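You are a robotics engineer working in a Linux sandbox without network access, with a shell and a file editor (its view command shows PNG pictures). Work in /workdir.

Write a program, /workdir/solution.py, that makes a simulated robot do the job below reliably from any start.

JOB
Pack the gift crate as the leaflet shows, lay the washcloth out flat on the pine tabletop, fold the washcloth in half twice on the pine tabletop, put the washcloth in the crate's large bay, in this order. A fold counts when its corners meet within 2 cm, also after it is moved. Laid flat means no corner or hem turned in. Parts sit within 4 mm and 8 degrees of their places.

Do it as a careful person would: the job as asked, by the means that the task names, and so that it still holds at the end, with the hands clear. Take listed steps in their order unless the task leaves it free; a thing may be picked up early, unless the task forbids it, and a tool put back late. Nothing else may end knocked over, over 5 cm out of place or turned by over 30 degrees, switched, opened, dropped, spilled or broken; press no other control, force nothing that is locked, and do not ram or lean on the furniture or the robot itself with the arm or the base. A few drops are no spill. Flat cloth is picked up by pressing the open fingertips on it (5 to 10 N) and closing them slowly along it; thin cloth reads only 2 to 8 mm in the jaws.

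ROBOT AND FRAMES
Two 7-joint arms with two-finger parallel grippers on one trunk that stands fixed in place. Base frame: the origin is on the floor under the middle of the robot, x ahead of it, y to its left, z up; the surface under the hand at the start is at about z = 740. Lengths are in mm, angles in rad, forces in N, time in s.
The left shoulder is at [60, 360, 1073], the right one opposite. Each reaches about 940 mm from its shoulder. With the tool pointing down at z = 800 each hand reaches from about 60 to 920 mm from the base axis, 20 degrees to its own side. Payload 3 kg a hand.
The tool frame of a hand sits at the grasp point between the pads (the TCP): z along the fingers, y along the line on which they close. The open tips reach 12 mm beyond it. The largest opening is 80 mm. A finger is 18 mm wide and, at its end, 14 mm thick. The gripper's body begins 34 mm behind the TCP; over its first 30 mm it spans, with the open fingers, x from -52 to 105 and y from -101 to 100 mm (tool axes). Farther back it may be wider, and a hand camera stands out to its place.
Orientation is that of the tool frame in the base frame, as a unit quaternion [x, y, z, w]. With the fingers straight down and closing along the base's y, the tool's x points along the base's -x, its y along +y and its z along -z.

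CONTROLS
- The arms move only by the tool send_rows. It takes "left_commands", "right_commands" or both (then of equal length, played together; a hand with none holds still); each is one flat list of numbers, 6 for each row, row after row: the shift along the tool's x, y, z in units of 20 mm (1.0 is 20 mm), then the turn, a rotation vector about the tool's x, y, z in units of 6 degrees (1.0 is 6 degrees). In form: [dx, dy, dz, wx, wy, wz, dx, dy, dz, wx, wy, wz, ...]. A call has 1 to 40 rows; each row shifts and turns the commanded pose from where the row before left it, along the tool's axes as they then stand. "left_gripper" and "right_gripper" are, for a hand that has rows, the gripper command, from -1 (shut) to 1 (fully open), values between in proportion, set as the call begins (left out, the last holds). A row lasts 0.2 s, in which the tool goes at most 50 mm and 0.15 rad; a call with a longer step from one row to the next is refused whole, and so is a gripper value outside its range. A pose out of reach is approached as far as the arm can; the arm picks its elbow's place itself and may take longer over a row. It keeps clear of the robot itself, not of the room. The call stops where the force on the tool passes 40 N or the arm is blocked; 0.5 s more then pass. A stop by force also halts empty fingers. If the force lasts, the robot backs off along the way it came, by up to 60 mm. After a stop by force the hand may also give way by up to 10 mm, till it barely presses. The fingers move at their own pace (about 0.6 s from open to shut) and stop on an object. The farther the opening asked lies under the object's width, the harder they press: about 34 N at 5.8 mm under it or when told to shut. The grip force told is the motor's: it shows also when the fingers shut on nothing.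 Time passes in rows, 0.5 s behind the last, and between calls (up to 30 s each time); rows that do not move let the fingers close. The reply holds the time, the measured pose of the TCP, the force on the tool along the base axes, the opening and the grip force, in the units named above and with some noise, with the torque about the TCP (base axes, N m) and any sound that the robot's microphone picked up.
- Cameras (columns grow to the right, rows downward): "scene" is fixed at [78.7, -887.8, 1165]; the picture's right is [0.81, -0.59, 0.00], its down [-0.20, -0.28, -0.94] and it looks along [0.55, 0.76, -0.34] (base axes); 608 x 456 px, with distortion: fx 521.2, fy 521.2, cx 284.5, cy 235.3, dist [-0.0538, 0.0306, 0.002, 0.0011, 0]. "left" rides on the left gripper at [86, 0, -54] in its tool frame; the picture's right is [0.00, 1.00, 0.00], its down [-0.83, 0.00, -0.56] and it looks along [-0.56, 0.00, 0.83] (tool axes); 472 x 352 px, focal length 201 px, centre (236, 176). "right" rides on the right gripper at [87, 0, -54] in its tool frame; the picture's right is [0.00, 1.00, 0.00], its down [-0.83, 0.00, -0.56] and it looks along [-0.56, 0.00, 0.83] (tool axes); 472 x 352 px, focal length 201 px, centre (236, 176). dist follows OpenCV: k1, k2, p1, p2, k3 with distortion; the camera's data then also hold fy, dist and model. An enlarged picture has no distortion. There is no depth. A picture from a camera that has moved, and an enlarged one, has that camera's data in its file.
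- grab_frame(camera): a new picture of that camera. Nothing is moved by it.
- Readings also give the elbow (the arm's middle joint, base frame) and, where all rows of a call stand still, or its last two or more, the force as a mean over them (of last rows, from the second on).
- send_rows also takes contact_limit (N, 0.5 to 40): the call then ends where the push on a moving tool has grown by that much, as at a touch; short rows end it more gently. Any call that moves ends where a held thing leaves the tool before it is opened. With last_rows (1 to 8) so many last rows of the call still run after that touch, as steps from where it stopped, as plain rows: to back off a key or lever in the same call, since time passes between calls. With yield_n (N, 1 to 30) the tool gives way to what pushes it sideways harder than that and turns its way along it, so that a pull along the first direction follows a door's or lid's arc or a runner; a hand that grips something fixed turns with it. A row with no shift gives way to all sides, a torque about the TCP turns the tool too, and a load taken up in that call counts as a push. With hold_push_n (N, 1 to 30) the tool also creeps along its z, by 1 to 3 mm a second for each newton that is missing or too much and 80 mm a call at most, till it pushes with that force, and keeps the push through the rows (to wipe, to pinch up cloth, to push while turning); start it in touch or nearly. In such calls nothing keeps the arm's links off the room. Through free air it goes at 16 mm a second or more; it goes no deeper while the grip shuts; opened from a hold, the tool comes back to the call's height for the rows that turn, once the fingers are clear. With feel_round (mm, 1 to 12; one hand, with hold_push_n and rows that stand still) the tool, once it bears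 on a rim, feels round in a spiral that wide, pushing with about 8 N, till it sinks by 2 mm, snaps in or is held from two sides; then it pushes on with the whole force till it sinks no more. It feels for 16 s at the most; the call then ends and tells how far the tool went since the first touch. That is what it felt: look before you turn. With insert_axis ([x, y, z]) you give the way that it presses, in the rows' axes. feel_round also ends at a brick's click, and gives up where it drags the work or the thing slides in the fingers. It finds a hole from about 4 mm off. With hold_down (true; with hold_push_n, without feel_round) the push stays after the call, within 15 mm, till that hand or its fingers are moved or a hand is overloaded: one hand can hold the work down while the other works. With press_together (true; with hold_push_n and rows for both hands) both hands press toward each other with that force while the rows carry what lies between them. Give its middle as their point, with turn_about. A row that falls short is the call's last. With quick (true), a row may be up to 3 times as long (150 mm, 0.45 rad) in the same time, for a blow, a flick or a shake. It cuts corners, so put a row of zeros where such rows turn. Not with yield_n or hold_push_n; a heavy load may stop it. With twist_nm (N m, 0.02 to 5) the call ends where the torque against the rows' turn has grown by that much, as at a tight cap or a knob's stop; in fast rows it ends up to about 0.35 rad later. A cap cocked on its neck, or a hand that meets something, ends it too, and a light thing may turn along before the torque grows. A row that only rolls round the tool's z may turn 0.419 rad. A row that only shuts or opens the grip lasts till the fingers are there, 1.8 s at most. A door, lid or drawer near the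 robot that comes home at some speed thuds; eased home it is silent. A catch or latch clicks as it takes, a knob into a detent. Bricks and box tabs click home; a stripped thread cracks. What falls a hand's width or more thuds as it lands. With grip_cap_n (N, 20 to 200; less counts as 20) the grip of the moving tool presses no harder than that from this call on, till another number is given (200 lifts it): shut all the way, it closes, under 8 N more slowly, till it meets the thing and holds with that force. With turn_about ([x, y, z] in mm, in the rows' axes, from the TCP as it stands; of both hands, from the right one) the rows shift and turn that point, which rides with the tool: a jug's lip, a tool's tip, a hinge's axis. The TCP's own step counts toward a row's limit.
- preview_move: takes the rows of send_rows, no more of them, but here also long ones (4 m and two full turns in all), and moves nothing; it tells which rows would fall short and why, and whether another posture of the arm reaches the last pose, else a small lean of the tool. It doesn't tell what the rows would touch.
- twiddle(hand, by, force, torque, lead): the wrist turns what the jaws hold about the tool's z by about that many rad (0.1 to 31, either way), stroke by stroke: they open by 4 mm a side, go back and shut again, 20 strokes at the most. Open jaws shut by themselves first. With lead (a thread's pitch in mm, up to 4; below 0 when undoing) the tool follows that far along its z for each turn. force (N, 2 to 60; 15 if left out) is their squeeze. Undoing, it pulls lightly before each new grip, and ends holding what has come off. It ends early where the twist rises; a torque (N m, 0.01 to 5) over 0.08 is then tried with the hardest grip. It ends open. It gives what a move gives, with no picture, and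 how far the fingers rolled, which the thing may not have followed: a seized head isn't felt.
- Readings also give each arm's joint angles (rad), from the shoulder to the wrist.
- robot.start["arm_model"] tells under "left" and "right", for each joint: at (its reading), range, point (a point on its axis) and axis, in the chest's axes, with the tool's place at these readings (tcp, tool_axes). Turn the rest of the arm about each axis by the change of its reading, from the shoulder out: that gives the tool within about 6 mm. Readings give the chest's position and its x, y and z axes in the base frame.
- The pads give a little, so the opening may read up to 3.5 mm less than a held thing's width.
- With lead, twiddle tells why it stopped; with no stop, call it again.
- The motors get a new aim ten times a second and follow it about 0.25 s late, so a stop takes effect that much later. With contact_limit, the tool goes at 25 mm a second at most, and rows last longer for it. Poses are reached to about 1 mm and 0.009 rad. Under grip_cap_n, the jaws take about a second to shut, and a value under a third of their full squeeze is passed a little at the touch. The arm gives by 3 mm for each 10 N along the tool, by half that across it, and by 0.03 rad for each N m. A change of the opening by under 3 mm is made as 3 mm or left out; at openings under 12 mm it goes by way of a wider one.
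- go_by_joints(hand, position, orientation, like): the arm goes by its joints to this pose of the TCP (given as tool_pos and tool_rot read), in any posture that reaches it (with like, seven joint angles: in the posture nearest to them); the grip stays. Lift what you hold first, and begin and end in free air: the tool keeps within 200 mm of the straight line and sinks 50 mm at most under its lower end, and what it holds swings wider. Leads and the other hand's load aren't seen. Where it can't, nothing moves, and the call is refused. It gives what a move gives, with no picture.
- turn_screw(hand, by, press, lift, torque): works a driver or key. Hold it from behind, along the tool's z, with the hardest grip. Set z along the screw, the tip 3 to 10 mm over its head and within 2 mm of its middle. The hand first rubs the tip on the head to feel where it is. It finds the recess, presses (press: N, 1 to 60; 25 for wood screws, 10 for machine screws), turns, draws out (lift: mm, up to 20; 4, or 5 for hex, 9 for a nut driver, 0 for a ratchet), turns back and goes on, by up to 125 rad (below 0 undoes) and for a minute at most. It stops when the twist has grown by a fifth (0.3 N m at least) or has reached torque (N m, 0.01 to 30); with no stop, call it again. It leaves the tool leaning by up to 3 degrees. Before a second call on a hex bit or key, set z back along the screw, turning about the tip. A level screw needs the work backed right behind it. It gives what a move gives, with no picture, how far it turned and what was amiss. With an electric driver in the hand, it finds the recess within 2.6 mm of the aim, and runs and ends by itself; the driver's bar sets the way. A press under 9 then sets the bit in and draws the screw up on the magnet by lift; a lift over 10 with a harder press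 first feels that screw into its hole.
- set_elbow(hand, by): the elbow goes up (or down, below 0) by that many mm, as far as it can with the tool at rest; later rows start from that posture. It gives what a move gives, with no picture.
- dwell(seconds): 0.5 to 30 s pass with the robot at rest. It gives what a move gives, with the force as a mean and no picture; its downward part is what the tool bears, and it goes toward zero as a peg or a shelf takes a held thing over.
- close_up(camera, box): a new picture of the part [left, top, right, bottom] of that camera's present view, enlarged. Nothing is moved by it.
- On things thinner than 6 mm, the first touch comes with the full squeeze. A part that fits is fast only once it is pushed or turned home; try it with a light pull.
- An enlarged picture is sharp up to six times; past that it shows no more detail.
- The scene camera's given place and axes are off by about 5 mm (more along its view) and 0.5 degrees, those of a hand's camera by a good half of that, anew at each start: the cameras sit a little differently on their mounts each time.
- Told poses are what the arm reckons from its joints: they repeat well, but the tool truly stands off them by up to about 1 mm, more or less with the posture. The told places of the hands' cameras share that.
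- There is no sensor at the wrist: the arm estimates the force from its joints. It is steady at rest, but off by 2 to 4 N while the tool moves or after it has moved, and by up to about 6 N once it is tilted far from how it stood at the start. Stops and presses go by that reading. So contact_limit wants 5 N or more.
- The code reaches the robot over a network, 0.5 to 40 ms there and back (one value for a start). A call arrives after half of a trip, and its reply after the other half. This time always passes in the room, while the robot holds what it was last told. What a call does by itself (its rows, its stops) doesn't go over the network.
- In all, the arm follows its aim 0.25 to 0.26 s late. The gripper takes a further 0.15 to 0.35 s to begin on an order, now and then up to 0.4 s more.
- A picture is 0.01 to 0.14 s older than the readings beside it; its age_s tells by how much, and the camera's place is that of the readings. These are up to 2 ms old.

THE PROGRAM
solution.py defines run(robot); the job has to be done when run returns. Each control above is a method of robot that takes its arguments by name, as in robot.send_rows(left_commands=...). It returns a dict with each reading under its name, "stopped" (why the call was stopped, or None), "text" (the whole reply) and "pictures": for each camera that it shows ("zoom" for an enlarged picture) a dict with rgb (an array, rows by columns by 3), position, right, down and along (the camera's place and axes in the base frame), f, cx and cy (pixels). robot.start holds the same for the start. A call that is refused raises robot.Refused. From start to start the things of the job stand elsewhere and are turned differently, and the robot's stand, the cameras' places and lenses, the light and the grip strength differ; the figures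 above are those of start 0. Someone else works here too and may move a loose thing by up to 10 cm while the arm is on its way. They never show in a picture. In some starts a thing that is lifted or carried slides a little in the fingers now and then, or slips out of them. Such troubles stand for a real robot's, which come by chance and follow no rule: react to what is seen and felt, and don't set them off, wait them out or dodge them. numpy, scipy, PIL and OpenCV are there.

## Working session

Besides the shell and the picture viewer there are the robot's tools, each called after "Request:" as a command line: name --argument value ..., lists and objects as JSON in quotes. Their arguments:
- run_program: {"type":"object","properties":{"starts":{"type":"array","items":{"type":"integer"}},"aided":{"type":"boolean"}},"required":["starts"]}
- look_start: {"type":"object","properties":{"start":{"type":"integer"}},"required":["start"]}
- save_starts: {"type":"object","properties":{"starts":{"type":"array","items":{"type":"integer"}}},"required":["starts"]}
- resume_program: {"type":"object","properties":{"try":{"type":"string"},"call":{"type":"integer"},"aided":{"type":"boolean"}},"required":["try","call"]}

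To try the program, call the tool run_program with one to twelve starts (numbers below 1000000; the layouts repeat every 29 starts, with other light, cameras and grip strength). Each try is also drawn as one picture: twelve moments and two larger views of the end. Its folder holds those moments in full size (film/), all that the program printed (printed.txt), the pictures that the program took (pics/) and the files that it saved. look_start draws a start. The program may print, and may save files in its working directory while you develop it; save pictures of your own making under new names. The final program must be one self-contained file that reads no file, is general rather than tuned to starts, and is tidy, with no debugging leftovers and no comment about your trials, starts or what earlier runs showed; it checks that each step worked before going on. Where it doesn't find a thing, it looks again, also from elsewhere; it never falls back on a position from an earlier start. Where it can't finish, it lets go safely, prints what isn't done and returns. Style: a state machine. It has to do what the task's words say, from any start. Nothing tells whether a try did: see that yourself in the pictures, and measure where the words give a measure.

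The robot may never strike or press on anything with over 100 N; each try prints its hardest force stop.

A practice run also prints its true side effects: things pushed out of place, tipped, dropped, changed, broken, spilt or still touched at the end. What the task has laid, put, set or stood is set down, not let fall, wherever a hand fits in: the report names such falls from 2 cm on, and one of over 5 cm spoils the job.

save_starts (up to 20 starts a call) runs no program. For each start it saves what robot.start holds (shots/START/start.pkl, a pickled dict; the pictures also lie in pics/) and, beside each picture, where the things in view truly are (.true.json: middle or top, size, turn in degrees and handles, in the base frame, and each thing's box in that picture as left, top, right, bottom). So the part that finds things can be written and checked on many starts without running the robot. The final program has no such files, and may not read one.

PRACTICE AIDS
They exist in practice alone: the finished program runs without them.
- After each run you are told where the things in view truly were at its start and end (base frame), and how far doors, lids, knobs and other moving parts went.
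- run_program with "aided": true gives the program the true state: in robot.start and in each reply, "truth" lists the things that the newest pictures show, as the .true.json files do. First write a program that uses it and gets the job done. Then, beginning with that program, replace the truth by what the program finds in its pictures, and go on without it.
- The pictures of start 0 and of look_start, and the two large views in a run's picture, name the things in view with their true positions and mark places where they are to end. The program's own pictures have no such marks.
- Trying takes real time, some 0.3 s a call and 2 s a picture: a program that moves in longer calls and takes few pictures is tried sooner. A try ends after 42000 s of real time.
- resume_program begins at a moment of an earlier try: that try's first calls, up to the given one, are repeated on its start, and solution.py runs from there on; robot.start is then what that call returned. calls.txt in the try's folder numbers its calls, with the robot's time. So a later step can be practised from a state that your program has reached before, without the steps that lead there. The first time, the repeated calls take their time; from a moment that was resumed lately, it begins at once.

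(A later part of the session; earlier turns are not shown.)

View /workdir/runs/065_start464/film.png

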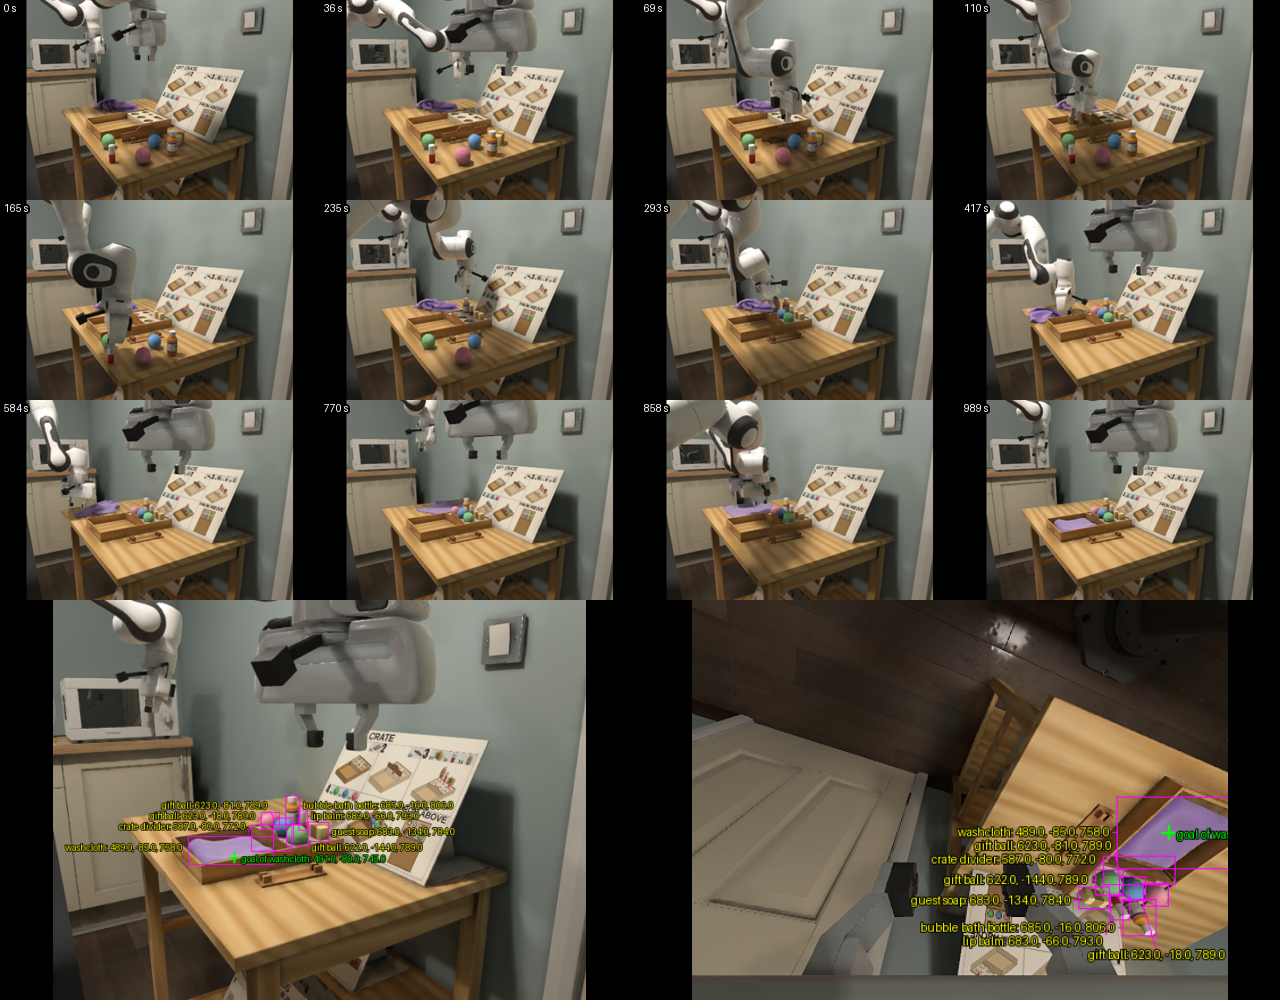

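```bash
cd /workdir && cat src/h_cloth.py
```

```text
# ---------------------------------------------------------------- handling the washcloth

class Cloth:
    """The ways of looking at the washcloth, pushing it about and taking hold of it."""
    LEANS = sorted(itertools.product(range(-45, 46, 5), repeat=2), key=np.linalg.norm)
    SIGNS = {"right": -1, "left": 1}

    def __init__(self, scene):
        self.scene, self.arms, self.crate = scene, scene.arms, scene.crate
        skin = Gripper.skin(66)
        self.body, self.fingers = skin[skin[:, 2] <= -34], skin[skin[:, 2] > -34]

    @property
    def table(self):
        return self.scene.table

    def is_clear(self, pose):
        """Whether the hand's body is clear of everything, and its open fingers of the crate."""
        return (clearance(pose.place(self.body), self.scene.bodies()).min() > 7
                and clearance(pose.place(self.fingers), self.crate.solids()).min() > 3)

    def stance(self, hand, xy, height, yaw, level=False):
        """The most upright pose in reach that keeps the hand clear, or None; `level` keeps both tips as high."""
        poses = (Pose(at(xy, height), yaw, heading(yaw) * pitch + heading(yaw + 90) * roll)
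                 for pitch, roll in self.LEANS if not (level and roll))
        return next((pose for pose in poses if reach_left(hand, pose) >= 0 and self.is_clear(pose)), None)

    def lead(self, paths, **options):
        """Move the hands along their paths, all the way."""
        if any(pose is None for path in paths.values() for pose in path):
            raise Trouble("the washcloth is out of reach")
        stopped = self.arms.move(paths, **options)
        if stopped:
            raise Trouble(f"a move with the washcloth fell short: {stopped}")

    def approach(self, poses, gap):
        """Bring the hands over everything and down to these poses."""
        skin, bodies = Gripper.skin(80), self.scene.bodies()

        def way(hand, pose):
            now = self.arms.pose(hand).raised_to(max(100.0, self.arms.height(hand)))
            return [now] + route(now, pose.raised_to(100), skin, bodies) + [pose.raised_to(68)]

        self.lead({hand: way(hand, pose) if pose else [None] for hand, pose in poses.items()}, gap=gap)
        self.arms.move(poses, step=20, contact_limit=15)
        if any(self.arms.pose(hand).pos[2] > pose.pos[2] + 18 for hand, pose in poses.items()):
            raise Trouble("a hand did not get down to the washcloth")

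    def look_from(self, xy, height):
        """Put the left hand's camera straight above the place."""
        now, pose = self.arms.pose("left"), Pose(at(xy, height), 0, (-14, 0))
        pose = pose.shifted(-(pose.rot @ CAMERA)[:2])
        pose = leaned_to_reach("left", pose.shifted((max(0.0, 420 - pose.pos[0]), 0)))
        self.lead({"left": [now.raised_to(max(130.0, self.arms.height("left"))), pose]}, gap=80, rest=1)
        self.arms.relax("left")

    def outline(self, low, high, height=3.0):
        view = self.arms.look("left", rectangle((low + high) / 2, (high - low) / 2, TABLE_Z + height))
        return Shape(view, self.scene.white["left"], Grid(low, high, np.max(high - low) / 450), height)

    def survey(self, height=3.0):
        """Find the washcloth, from more than one place if need be, and take its outline from above."""
        table, trouble = self.table, None
        grid = Grid((table.near - 80, table.right), (table.near + 620, table.left + 80), 2.0)
        for ahead, aside in ((140, 200), (300, 200), (140, 480)):
            self.look_from((table.near + ahead, table.left - aside), 320)
            try:
                line = Shape(self.arms.look("left"), self.scene.white["left"], grid, height).line
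                return self.outline(line.min(0) - 25, line.max(0) + 25, height)
            except Trouble as unseen:
                trouble = unseen
        raise trouble

    def corner_at(self, xy, height):
        """Measure a corner that is about here from straight above."""
        self.look_from(xy, 190)
        corner = self.outline(np.subtract(xy, 110), np.add(xy, 110), height).corner_near(xy)
        if corner is None or np.linalg.norm(corner.tip - xy) > 40:
            raise Trouble("the washcloth's corner is not where it should be")
        return corner.tip

    def slide(self, start, end, yaw=0.0, turn=0.0, gap=80, height=21.0, push=7, rows=4):
        """Press on the cloth with the left fingertips and slide it over the table."""
        pose = self.stance("left", start, height, yaw, level=True) or Pose(at(start, height), yaw)
        self.approach({"left": pose}, gap)
        self.arms.wait("left", rows, hold_push_n=push)
        self.drag(end, yaw + turn, push)

    def drag(self, end, yaw, push):
        """Move the left fingertips, which press on the cloth, to this place and yaw."""
        pose = self.arms.pose("left")
        lean = heading(yaw) * (pose.lean @ heading(pose.yaw))
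        self.lead({"left": [Pose(np.r_[end, pose.pos[2]], yaw, lean)]}, step=14, hold_push_n=push)

    def pinch(self, poses, gap, push, rows=4):
        """Press the open fingertips down and close them on the cloth."""
        self.approach(poses, gap)
        self.arms.wait(list(poses), rows, hold_push_n=push)
        self.arms.shut(list(poses), 0, 200, hold_push_n=push)
        self.check_hold(poses)

    def holds(self, hand, least=1.0):
        return least < self.arms.gap(hand) < 27

    def check_hold(self, hands, least=1.0):
        for hand in hands:
            if not self.holds(hand, least):
                raise Trouble(f"the {hand} hand has no proper hold of the washcloth")

    def grip_faces(self, x, layers):
        """Take what hangs over the table's left edge between the left jaws, one above and one below."""
        grip = Pose(at((x, self.table.left + TIP + 5), 2.0 * layers), 0, (0, -90))
        beside = grip.shifted((0, 34))
        while reach_left("left", beside) < 0 and beside.pos[0] > x - 100:
            beside = beside.shifted((-10, 0))
        over = Pose(beside.pos + (0, -10, 150), 0, (0, -45))
        self.lead({"left": [over, beside.shifted(UP * 60), beside, grip.shifted((0, 10))]},
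                  step=[46, 46, 30, 20], gap=80)
        if self.arms.move({"left": grip}, step=5, contact_limit=9):
            self.arms.move({"left": self.arms.pose("left").shifted((0, 5))})
        self.arms.shut("left", 0, 200)
        self.check_hold(["left"], 2.5 * layers - 1.3)

    def withdraw(self, hands):
        """Open the hands and take them clear."""
        self.arms.wait(hands, 2, gap=60)
        back = {hand: self.arms.pose(hand).shifted(-30 * self.arms.pose(hand).rot[:, 2]) for hand in hands}
        self.arms.move({hand: [pose, pose.raised_to(max(160.0, pose.pos[2] - TABLE_Z))] for hand, pose in back.items()})
        if "right" in hands:
            self.scene.park("right")
        elif self.holds("right"):
            self.arms.move({"left": self.arms.pose("left").shifted((0, 120))})

    def let_go(self):
        """Lower what the hands still hold onto the table, and take them clear."""
        holding = [hand for hand in HANDS if self.holds(hand) and self.arms.height(hand) > 70]
        if len(holding) < 2:
            self.withdraw([hand for hand in HANDS if hand not in holding])
        if holding:
            aside = 0.0 if "right" in holding else self.table.left - 200 - self.arms.pose("left").pos[1]
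            over = {hand: self.arms.pose(hand).raised_to(max(250.0, self.arms.height(hand))) for hand in holding}
            ahead = max(self.table.near + 150, 560.0)
            self.arms.move({hand: [pose, pose.shifted((0, aside)),
                                   self.stance(hand, (ahead, pose.pos[1] + aside), 55, pose.yaw) or pose.raised_to(70)]
                            for hand, pose in over.items()}, step=25)
            self.withdraw(holding)


class Folder(Cloth):
    """The steps that lay the washcloth flat, fold it twice and put it in the bay."""
    INSET = 28.0        # from a corner's tip to the pinch
    GRIP_FROM_CORNER = 60.0
    STRIP_OVERHANG, PACKET_OVERHANG = 28.0, 31.0    # beyond the table's left edge, for a grip on the faces
    FARTHEST = 830.0    # the x that the left hand reaches on the table
    STRIP_PRESS = dict(gap=68, height=26.0, push=9, rows=6)
    PACKET_PRESS = dict(gap=68, height=35.0, push=11, rows=8)      # firm enough that the four layers slide as one
    FLIP_SHIFT = 4.0    # toward the hems, since the layers fan the other way as they are stowed
    # The ways of the grip in the second fold and into the bay: (to the left, height, lean to the left).
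    FLIP = ((122, 45, -75), (80, 92, -50), (25, 150, -10), (-45, 190, 25), (-100, 222, 38), (-100, 223, 38),
            (-50, 175, 30), (10, 138, 10), (-75, 100, 12), (-118, 58, 14), (-129, 42, 20), (-134, 35, 29))
    STOW = ((-115, 195, -45), (-110, 160, -45), (-50, 120, -45), (5, 95, -45), (30, 72, -45), (42, 57, -45))

    def __init__(self, scene):
        super().__init__(scene)
        self.laid_ends = None   # where the hands last left what they took for a hem; None while it lies in a heap
        self.twist = 0.0        # how far the packet has still to be turned before it is stowed

    def crate_side(self):
        return placed(rectangle((0, 0), Crate.HALF, 0.0), self.crate.spot)[:, 1].max()

    def lane(self):
        """The line along which both hands lay the cloth down: as far from the crate as the right hand reaches."""
        far = max(self.table.near, 370) + SIDE
        lanes = self.table.left - np.arange(175.0, 206.0, 10.0)
        return next((y for y in lanes if self.stance("right", (far, y - 120), 25, 90)), lanes[-1])

    def abreast(self, stops, lane, span, yaws):
        """Paths for the two hands, side by side through the stops (x, height)."""
        return {hand: [self.stance(hand, (x, lane + sign * span / 2), height, yaws[hand]) for x, height in stops]
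                for hand, sign in self.SIGNS.items()}

    def farthest(self, x, y, height, yaw):
        """The largest x up to the given one that the right hand reaches."""
        return next((x - back for back in range(0, 200, 10) if self.stance("right", (x - back, y), height, yaw)), x)

    def release(self, hands, gap, sweep):
        self.arms.wait(hands, 2, gap=gap)
        poses = {hand: leaned_to_reach(hand, self.arms.pose(hand).shifted(sweep), 20) for hand in hands}
        dips = {hand: UP * 0.6 * gap * abs(pose.rot[2, 1]) for hand, pose in poses.items()}     # of the lower fingertip
        self.arms.move({hand: [self.arms.pose(hand).shifted(dips[hand] / 2), pose.shifted(dips[hand]),
                               pose.raised_to(160)]
                        for hand, pose in poses.items()}, step=[15, 15, 40])
        self.scene.park("right")

    def corner_grip(self, hand, corner):
        """The pose that straddles a corner, and the yaw with which the hand then lays it down as a far corner."""
        liked, low_high = (100, -150)[hand == "left"], yaw_range(hand, corner.tip)
        for yaw in sorted(allowed_yaws(hand, corner.tip, corner.inward, 180), key=lambda yaw: abs(yaw - liked)):
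            pose = self.stance(hand, corner.tip + self.INSET * heading(corner.inward), 18, yaw, level=True)
            last = yaw + wrap(-135 * self.SIGNS[hand] - corner.inward)
            if pose and low_high[0] < last < low_high[1]:
                return pose, last
        return None, None

    def shake_out(self, shape):
        """Let the cloth hang from its trailing tip and lay it down again, till it has hung from one corner alone."""
        begin = np.array([max(self.table.near + 60, 400), self.crate_side() + 90])
        end = np.array([min(begin[0] + 290, self.FARTHEST - 20), self.table.left - 50])
        held = shape.middle
        for _ in range(4):
            corners = sorted((corner for corner in shape.corners() if corner.tip[1] > self.crate_side() + 35),
                             key=lambda corner: 12 * min(corner.flaw, 7.0) - np.linalg.norm(corner.tip - held))
            grips = [self.corner_grip("left", corner) for corner in corners]
            pose, yaw = next((grip for grip in grips if grip[0]), (self.stance("left", shape.middle, 36, -90), -90))
            self.pinch({"left": pose}, 66, 6, 12)
            path = [self.stance("left", begin + (end - begin) * share, height, yaw)
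                    for share, height in ((0.3, 420), (0, 420), (0.8, 80), (1, 50))]
            self.lead({"left": [pose.raised_to(240)] + path}, step=[36, 36, 25, 28, 20])
            single, held = self.arms.gap("left") < 5, end
            self.release(["left"], 80, (8, 8, 25))
            shape = self.survey()
            if single and np.linalg.norm(shape.line - end, axis=1).max() > 1.1 * SIDE:
                break
        self.laid_ends = []
        return shape

    def is_handy(self, right, left, span, abreast):
        """Whether the ends lie so far apart, and so far abreast, and the right hand reaches its own."""
        apart = left.tip - right.tip
        return np.linalg.norm(apart) > span and apart[1] > abreast and self.corner_grip("right", right)[0] is not None

    def offer_hem(self, shape):
        """Choose a hem and arrange it so that each hand can take one end; returns the ends."""
        heap, crumpled = self.laid_ends is None, shape.is_crumpled()
        right, left = shape.slack_hem() if heap else shape.taut_hem(self.laid_ends)
        ahead, aside, best_facing = (200, 180, -20) if crumpled else (110, 140, -45)
        middle = np.array([max(self.table.near + ahead, 450), self.table.left - aside])
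        for _ in range(4):
            facing = wrap(bearing(left.tip - right.tip) - 90)
            if abs(facing + 30) <= 70 and (crumpled or self.is_handy(right, left, 240, 90)):
                break
            turn = np.clip(wrap(best_facing - facing), -100, 100)
            self.slide(shape.middle, middle, -turn / 2 - 45, turn)
            places = middle + ([right.tip, left.tip] - shape.middle) @ about_z(turn)[:2, :2].T
            shape = self.survey()
            right, left = shape.pair_near(places)
        if crumpled and not self.is_handy(right, left, 0.9 * SIDE, 110):
            handy = np.array([max(self.table.near + 50, 400), self.crate_side() + 76])
            yaw = min(allowed_yaws("left", right.tip, right.inward, 180), key=lambda yaw: abs(yaw + 60))
            self.slide(right.tip + 26 * heading(right.inward), handy, yaw, -115 - yaw, gap=4)
            shape, tip = self.survey(), handy + self.INSET * heading(-115)
            if heap:
                right, left = shape.corner_near(tip), shape.corner_near(left.tip, 40)
            else:
                right, left = shape.pair_near(np.array([tip, tip + SIDE * unit(left.tip - tip)]))
        if not self.is_handy(right, left, 200, 30):
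            raise Trouble("the hands cannot both get at the hem")
        return right, left

    def take_hem(self, shape):
        """Pinch both ends of a hem; returns the yaws with which the hands hold it across the table."""
        right, left = self.offer_hem(shape)
        right_pose, right_yaw = self.corner_grip("right", right)
        left_pose, left_yaw = self.corner_grip("left", left)
        if left_pose is None:
            self.laid_ends = [right.tip, left.tip]
        self.pinch({"left": left_pose}, 66, 5)
        aside = np.r_[15 * heading(bearing(left.tip - right.tip) + 100), 30]        # room for the other arm
        self.arms.move({"left": Pose(left_pose.pos + aside, left_pose.yaw, left_pose.lean + (0, -28))})
        self.pinch({"right": right_pose}, 64, 5)
        return {"right": right_yaw, "left": left_yaw}

    def span(self):
        return np.linalg.norm(self.arms.pose("left").pos - self.arms.pose("right").pos)

    def spread(self, shape):
        """Lift the cloth by one hem till it hangs free, and lay it down moving away from the robot."""
        yaws, lane, near = self.take_hem(shape), self.lane(), self.table.near
        slack, taut = (self.abreast([(max(near + 60, 420), 335)], lane, span, yaws)
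                       for span in (min(self.span(), SIDE - 70), SIDE - 45))
        self.lead({hand: [self.arms.pose(hand).raised_to(130)] + slack[hand] for hand in HANDS}, step=36)
        self.arms.move({hand: taut[hand][0] or slack[hand] for hand in HANDS}, step=4, contact_limit=8)
        self.check_hold(HANDS)
        span = self.span() - 4
        end = self.farthest(max(near, 410) + SIDE, lane - span / 2, 52, yaws["right"])
        begin = max(end - 350, near - 60, 360)
        stops = (begin, 325), (begin, 300), (begin + 40, 230), (end - 90, 75), (end - 20, 62), (end, 52)
        self.lead(self.abreast(stops, lane, span, yaws), step=[20, 8, 25, 25, 22, 15])
        self.laid_ends = [self.arms.pose(hand).pos[:2] for hand in self.SIGNS]
        self.release(HANDS, 80, (10, 0, 25))

    def smooth(self):
        """Draw the cloth out by its far hem till it lies flat and wholly on the table; returns its outline."""
        shape = self.survey()
        for _ in range(3):
            if shape.is_crumpled() and shape.line[:, 0].min() > self.table.near + 5:
                break
            far, rolled = shape.quad()[1:3].mean(0), SIDE - shape.sides()[[0, 2]].min()
            ahead = max(np.clip(3 * rolled - 20, 25, 70), self.table.near + 20 + SIDE - far[0])
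            aside = np.clip(0.0, self.crate_side() + 12 - shape.line[:, 1].min(),
                            self.table.left - 8 - shape.line[:, 1].max())
            self.slide(far - (45, 0), (min(far[0] + ahead - 45, self.FARTHEST), far[1] + aside))
            shape = self.survey()
            if shape.is_flat() and self.table.holds(shape.line).all() or not shape.is_open():
                break
        if shape.is_open():
            self.laid_ends = []
        return shape

    def fold_once(self, shape):
        """Lift the flat cloth by the ends of its middle line, so that the halves hang together, and lay it down."""
        tips, near = shape.tips(), self.table.near
        halves = np.linalg.norm(tips[[1, 2]] - tips[[0, 3]], axis=1) / 2 + 2
        for _ in range(3):
            ends = [tips[far] + unit(tips[close] - tips[far]) * half
                    for (close, far), half in zip(((0, 1), (3, 2)), halves)]
            across = unit(ends[1] - ends[0])
            places = {"right": ends[0] + 36 * across, "left": ends[1] - 36 * across}
            yaws = {"right": bearing(across), "left": bearing(across) - 180}
            back = next((back for back in range(0, 140, 10)
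                         if self.stance("right", places["right"] - (back, 0), 20, yaws["right"], level=True)), 140)
            if not back:
                break
            start = tips[[0, 3]].mean(0) + (max(45, near + back + 25 - tips[0, 0]), 0)
            self.slide(start, start - (back + 5, 0))
            tips = self.survey().tips()
        self.pinch({hand: self.stance(hand, places[hand], 20, yaws[hand], level=True) for hand in HANDS}, 46, 7)
        lane, span, yaws = self.lane(), np.linalg.norm(places["left"] - places["right"]), {"right": 90, "left": -90}
        end = self.farthest(max(near + 175, 590), lane - span / 2, 34, 90)
        begin = max(end - 230, near - 40, 365)
        graze = (145, 118) if begin > near - 30 else (115, 95)
        stops = (begin, 165), (begin + 10, graze[0]), (begin + 90, graze[1]), (end - 35, 48), (end, 34)
        paths = self.abreast(stops, lane, span, yaws)
        self.lead({hand: [self.arms.pose(hand).raised_to(150), paths[hand][0]] for hand in HANDS}, step=22, rest=3)
        self.lead({hand: paths[hand][1:] for hand in HANDS}, step=18)
        self.release(HANDS, 40, (45, 0, 4))

    def hem_line(self):
        """The x at which the hems are to lie, so that the folded cloth is on the table and well in reach."""
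        return max(self.table.near + 170, 565.0)

    def turn_strip(self, shape):
        """Turn the strip end for end, so that the slacker end of its upper layer takes the short way round the fold."""
        quad, lane = shape.quad(), self.table.left - 160
        turn = 270 - bearing(quad[3] - quad[0])
        self.slide(shape.middle, (self.hem_line() - 20, lane), -170, turn, **self.STRIP_PRESS)
        self.drag((self.hem_line() - SIDE / 4, lane), turn - 170, self.STRIP_PRESS["push"])

    def fold_twice(self, shape):
        """Take the strip's left end by its faces and turn it over onto the right end."""
        _, right, left, _ = shape.tips()
        x, edge, half = self.hem_line(), self.table.left + self.STRIP_OVERHANG, np.linalg.norm(left - right) / 2
        for _ in range(3):
            skew = bearing(left - right) - 90
            self.slide(left - 65 * heading(skew) - 80 * heading(skew + 90), (x - 65, edge - 80),
                       skew - 90, -skew, 60, 26)
            right, left = self.corner_at((x, edge - 2 * half), 6.0), self.corner_at((x, edge), 0.0)
            if abs(left[1] - edge) < 8 and abs(left[0] - right[0]) < 15:
                break
        x = left[0] - self.GRIP_FROM_CORNER
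        self.grip_faces(x, 2)
        shares = np.interp([aside for aside, _, _ in self.FLIP], (-122, 122), (1, 0))
        shift = right[0] - left[0] + self.FLIP_SHIFT
        path = [self.cleared(Pose(at((x + shift * share, right[1] + SIDE / 2 + aside), height), 0, (0, lean)))
                for share, (aside, height, lean) in zip(shares, self.FLIP)]
        self.lead({"left": path[:-3]}, step=20)
        self.lead({"left": path[-3:]}, step=11)     # slowly and upright, or the inner corner droops and is turned under
        self.arms.wait("left", gap=30)
        pose, self.twist = self.arms.pose("left"), 90.0
        self.arms.move({"left": [self.cleared(pose.shifted((0, -25, 12))), Pose(pose.pos + (0, -25, 130))]},
                       step=[10, 40])

    def cleared(self, pose):
        """The pose, raised as far as the hand's body needs to pass the crate."""
        bodies = self.crate.solids() + self.crate.contents()
        while clearance(pose.place(self.body), bodies).min() < 2:
            pose = pose.shifted(UP * 3)
        return pose

    def stow(self, shape):
        """Turn the packet's open side over the table's edge, take it there, and draw it over the wall into the bay."""
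        quad, edge = shape.quad(), self.table.left + self.PACKET_OVERHANG
        skew = bearing(quad[2] - quad[1]) - 90
        x, half = self.hem_line() + 5, SIDE / 4
        start = quad[1] + half * (heading(skew + 90) - heading(skew))
        self.slide(start, (x - half, edge - half), skew - 90, self.twist - skew, **self.PACKET_PRESS)
        self.twist = 0.0
        corner = self.corner_at((x, edge), 8.0)
        if abs(corner[1] - edge) > 7:
            self.slide(corner - half, (corner[0] - half, edge - half), 0, 0, **self.PACKET_PRESS)
            corner = self.corner_at((corner[0], edge), 8.0)
        x = corner[0] - self.GRIP_FROM_CORNER
        self.grip_faces(x, 4)
        rise = [Pose(at((x, self.table.left + aside), height), 0, (0, lean))
                for aside, height, lean in ((10, 60, -85), (-20, 130, -75), (-100, 195, -70))]
        yaw, along = self.crate.spot[2], Crate.BAY[0] + half - self.GRIP_FROM_CORNER
        path = [Pose(placed((along, aside, height), self.crate.spot), yaw, heading(yaw + 90) * lean)
                for aside, height, lean in self.STOW]
        self.lead({"left": rise + path[:1]}, step=25, rest=3)
        self.lead({"left": path[1:]}, step=16)
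        self.arms.wait("left", gap=30)
        pose, aside = self.arms.pose("left"), np.r_[heading(yaw + 90), 0]
        self.arms.move({"left": [pose.shifted(20 * aside + 14 * UP), pose.shifted(35 * aside + 45 * UP),
                                 Pose(pose.pos + 35 * aside + 130 * UP, 0, (-14, 0))]}, step=[10, 15, 40])

    def view_bay(self):
        bay = placed(np.r_[Crate.BAY, 0.0], self.crate.spot)[:2]
        self.look_from(bay, 260)
        self.scene.sight_crate("left", 7.0)
        return self.outline(bay - 170, bay + 170, 22.0)

    def in_bay(self, shape):
        own = own_frame(np.pad(shape.line, ((0, 0), (0, 1))), self.crate.spot)[:, :2]
        return box_distance(own - Crate.BAY, Crate.BAY_HALF).max() < 4
```

```bash
cd /workdir && sed -n '/def spread/,$p' src/i_job.py; cat dev/s3.sh; cat dev/v7.py; dev/s3.sh 047
```

```text
    def spread(self):
        self.steps_done = 1
        self.folder.spread(self.shape or self.folder.survey())
        self.shape = self.folder.smooth()
        self.confirm("lay the washcloth flat", self.shape.is_flat())
        return self.fold_once

    def fold_once(self):
        self.folder.fold_once(self.shape)
        self.shape = self.folder.survey(6.0)
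        self.confirm("fold it once", self.shape.is_strip())
        return self.turn_strip

    def turn_strip(self):
        self.folder.turn_strip(self.shape)
        self.shape = self.folder.survey(6.0)
        self.confirm("fold it once", self.shape.is_strip())
        return self.fold_twice

    def fold_twice(self):
        self.folder.fold_twice(self.shape)
        self.shape = self.folder.survey(15.0)
        self.confirm("fold it twice", self.shape.is_packet())
        return self.stow

    def stow(self):
        self.folder.stow(self.shape)
        self.shape = self.folder.view_bay()
        self.confirm("put it in the bay", self.shape.is_packet(8.0) and self.folder.in_bay(self.shape))
        return self.finish

    def free_hands(self):
        """Let go of the washcloth and go on from the shape that it has; after two failures on one shape, begin anew."""
        self.folder.let_go()
        self.shape = self.folder.survey(6.0)
        if self.shape.is_flat():
            self.confirm("lay the washcloth flat")
            return self.fold_once
        if self.shape.line[:, 1].min() < self.folder.crate_side() - 20:
            return self.shake_out
        if self.steps_done == 3 and self.shape.is_strip() and self.troubles[self.fold_twice] % 2:
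            return self.fold_twice
        if self.steps_done == 4 and self.shape.is_packet() and self.troubles[self.stow] % 2:
            return self.stow
        laid_ends = self.folder.laid_ends
        hopeful = self.troubles[self.spread] % 2 and (laid_ends is None or self.shape.shows_whole_hem(laid_ends))
        return self.spread if hopeful or not self.shape.is_crumpled() else self.shake_out

    def shake_out(self):
        self.steps_done = 1
        self.shape = self.folder.shake_out(self.shape)
        self.troubles[self.spread] += self.troubles[self.spread] % 2
        return self.spread

    def give_up(self):
        with contextlib.suppress(Trouble, self.robot.Refused):
            if self.steps_done:
                self.folder.let_go()
            else:
                self.packer.put_back()
                self.handover.lay_back()
        return self.finish

    def finish(self):
        for hand in HANDS:
            with contextlib.suppress(Trouble, self.robot.Refused):
                self.scene.park(hand)


def run(robot):
    Job(robot).run()
#!/bin/bash
for d in runs/$1_*; do s=${d#*start}; n=$(grep BOUNDS $d/printed.txt | head -1 | awk -F'[][ ]+' '{print $2,$4}'); echo "$s $n $(grep -E '^(FOLD1|FOLD2|TWIST|BAY)' $d/printed.txt | tail -4 | sed 's/ top [0-9.]*//; s/ max [0-9]*//' | tr '\n' '|') $(grep -cE '^(spread|fold_|turn_|stow|shake)[a-z_]*: ' $d/printed.txt)"; done
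def cloth_only(J):
    def skip():
        for p in J.scene.parts: p.packed=True
        J.confirm("pack the crate"); J.scene.park("right"); return J.find_edge
    skip.__name__='skip'; J.find_parts=skip
def time_limit(J,t):
    f=J.free_hands
    def free_hands(): return J.give_up if J.arms.now['time']>t else f()
    J.free_hands=free_hands
def variant(J,n):
    cloth_only(J); time_limit(J,330)
377 343.7 420.6 FOLD1 [8,2,6] [4,0,6]|FOLD2 [[7,-1,5],[8,-6,11],[7,4,17]]|TWIST [[2,8,5],[5,12,10],[-5,11,16]]|BAY [[3,3,6],[9,-4,11],[0,-7,17]]| 1
378 291.3 371. FOLD1 [7,1,5] [4,-4,6]|FOLD2 [[7,-1,5],[11,-8,10],[11,1,16]]|TWIST [[2,7,4],[7,13,8],[-2,16,17]]|BAY [[0,3,5],[10,-1,10],[-3,-1,17]]| 0
379 443.1 470.8 FOLD1 [2,2,9] [2,-1,6]|FOLD2 [[1,0,8],[3,-4,18],[-1,-6,24]]|TWIST [[0,3,8],[4,7,19],[5,4,26]]|BAY [[-1,0,7],[6,-6,19],[9,-13,23]]| 3
380 344.2 419.7 FOLD1 [6,1,6] [3,-2,5]|FOLD2 [[5,-2,6],[9,-10,12],[8,-2,20]]|TWIST [[1,6,5],[8,12,12],[-1,13,21]]|BAY [[0,2,6],[10,1,13],[0,-2,20]]| 1
381 395.9 420. FOLD1 [2,0,6] [0,-7,4]|FOLD2 [[2,-2,5],[6,-4,10],[5,-5,16]]|TWIST [[2,2,5],[4,8,8],[1,11,14]]|BAY [[2,1,5],[8,-2,10],[3,0,16]]| 0
389 343.5 421.1 FOLD1 [7,2,4] [4,-3,6]|FOLD2 [[7,-1,5],[10,-7,10],[9,1,16]]|TWIST [[1,7,3],[6,13,8],[-3,13,16]]|BAY [[-1,4,5],[7,3,10],[-5,1,17]]| 0
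392 495.7 571.4 FOLD1 [2,1,5] [0,-1,6]|FOLD2 [[1,0,5],[5,-8,10],[5,-2,16]]|TWIST [[0,3,5],[7,9,9],[0,11,15]]|BAY [[0,-1,6],[10,-6,8],[3,-5,16]]| 0
395 346.1 419.8 FOLD1 [7,2,6] [4,-1,7]|FOLD2 [[5,-1,5],[10,-9,10],[6,-2,17]]|TWIST [[2,5,4],[8,11,8],[-1,9,16]]|BAY [[-1,1,6],[9,-1,11],[0,-6,17]]| 0
396 343.6 370.6 FOLD1 [9,1,5] [4,-2,6]|FOLD2 [[9,-1,4],[12,-6,10],[11,1,16]]|TWIST [[0,10,3],[4,15,7],[-5,15,14]]|BAY [[0,4,5],[7,2,10],[-7,2,17]]| 0
404 342.8 371.4 FOLD1 [6,0,5] [6,-4,6]|FOLD2 [[6,-1,5],[9,-7,10],[8,1,16]]|TWIST [[2,5,4],[6,10,8],[-4,11,17]]|BAY [[1,2,5],[9,0,11],[-4,-2,17]]| 0
```

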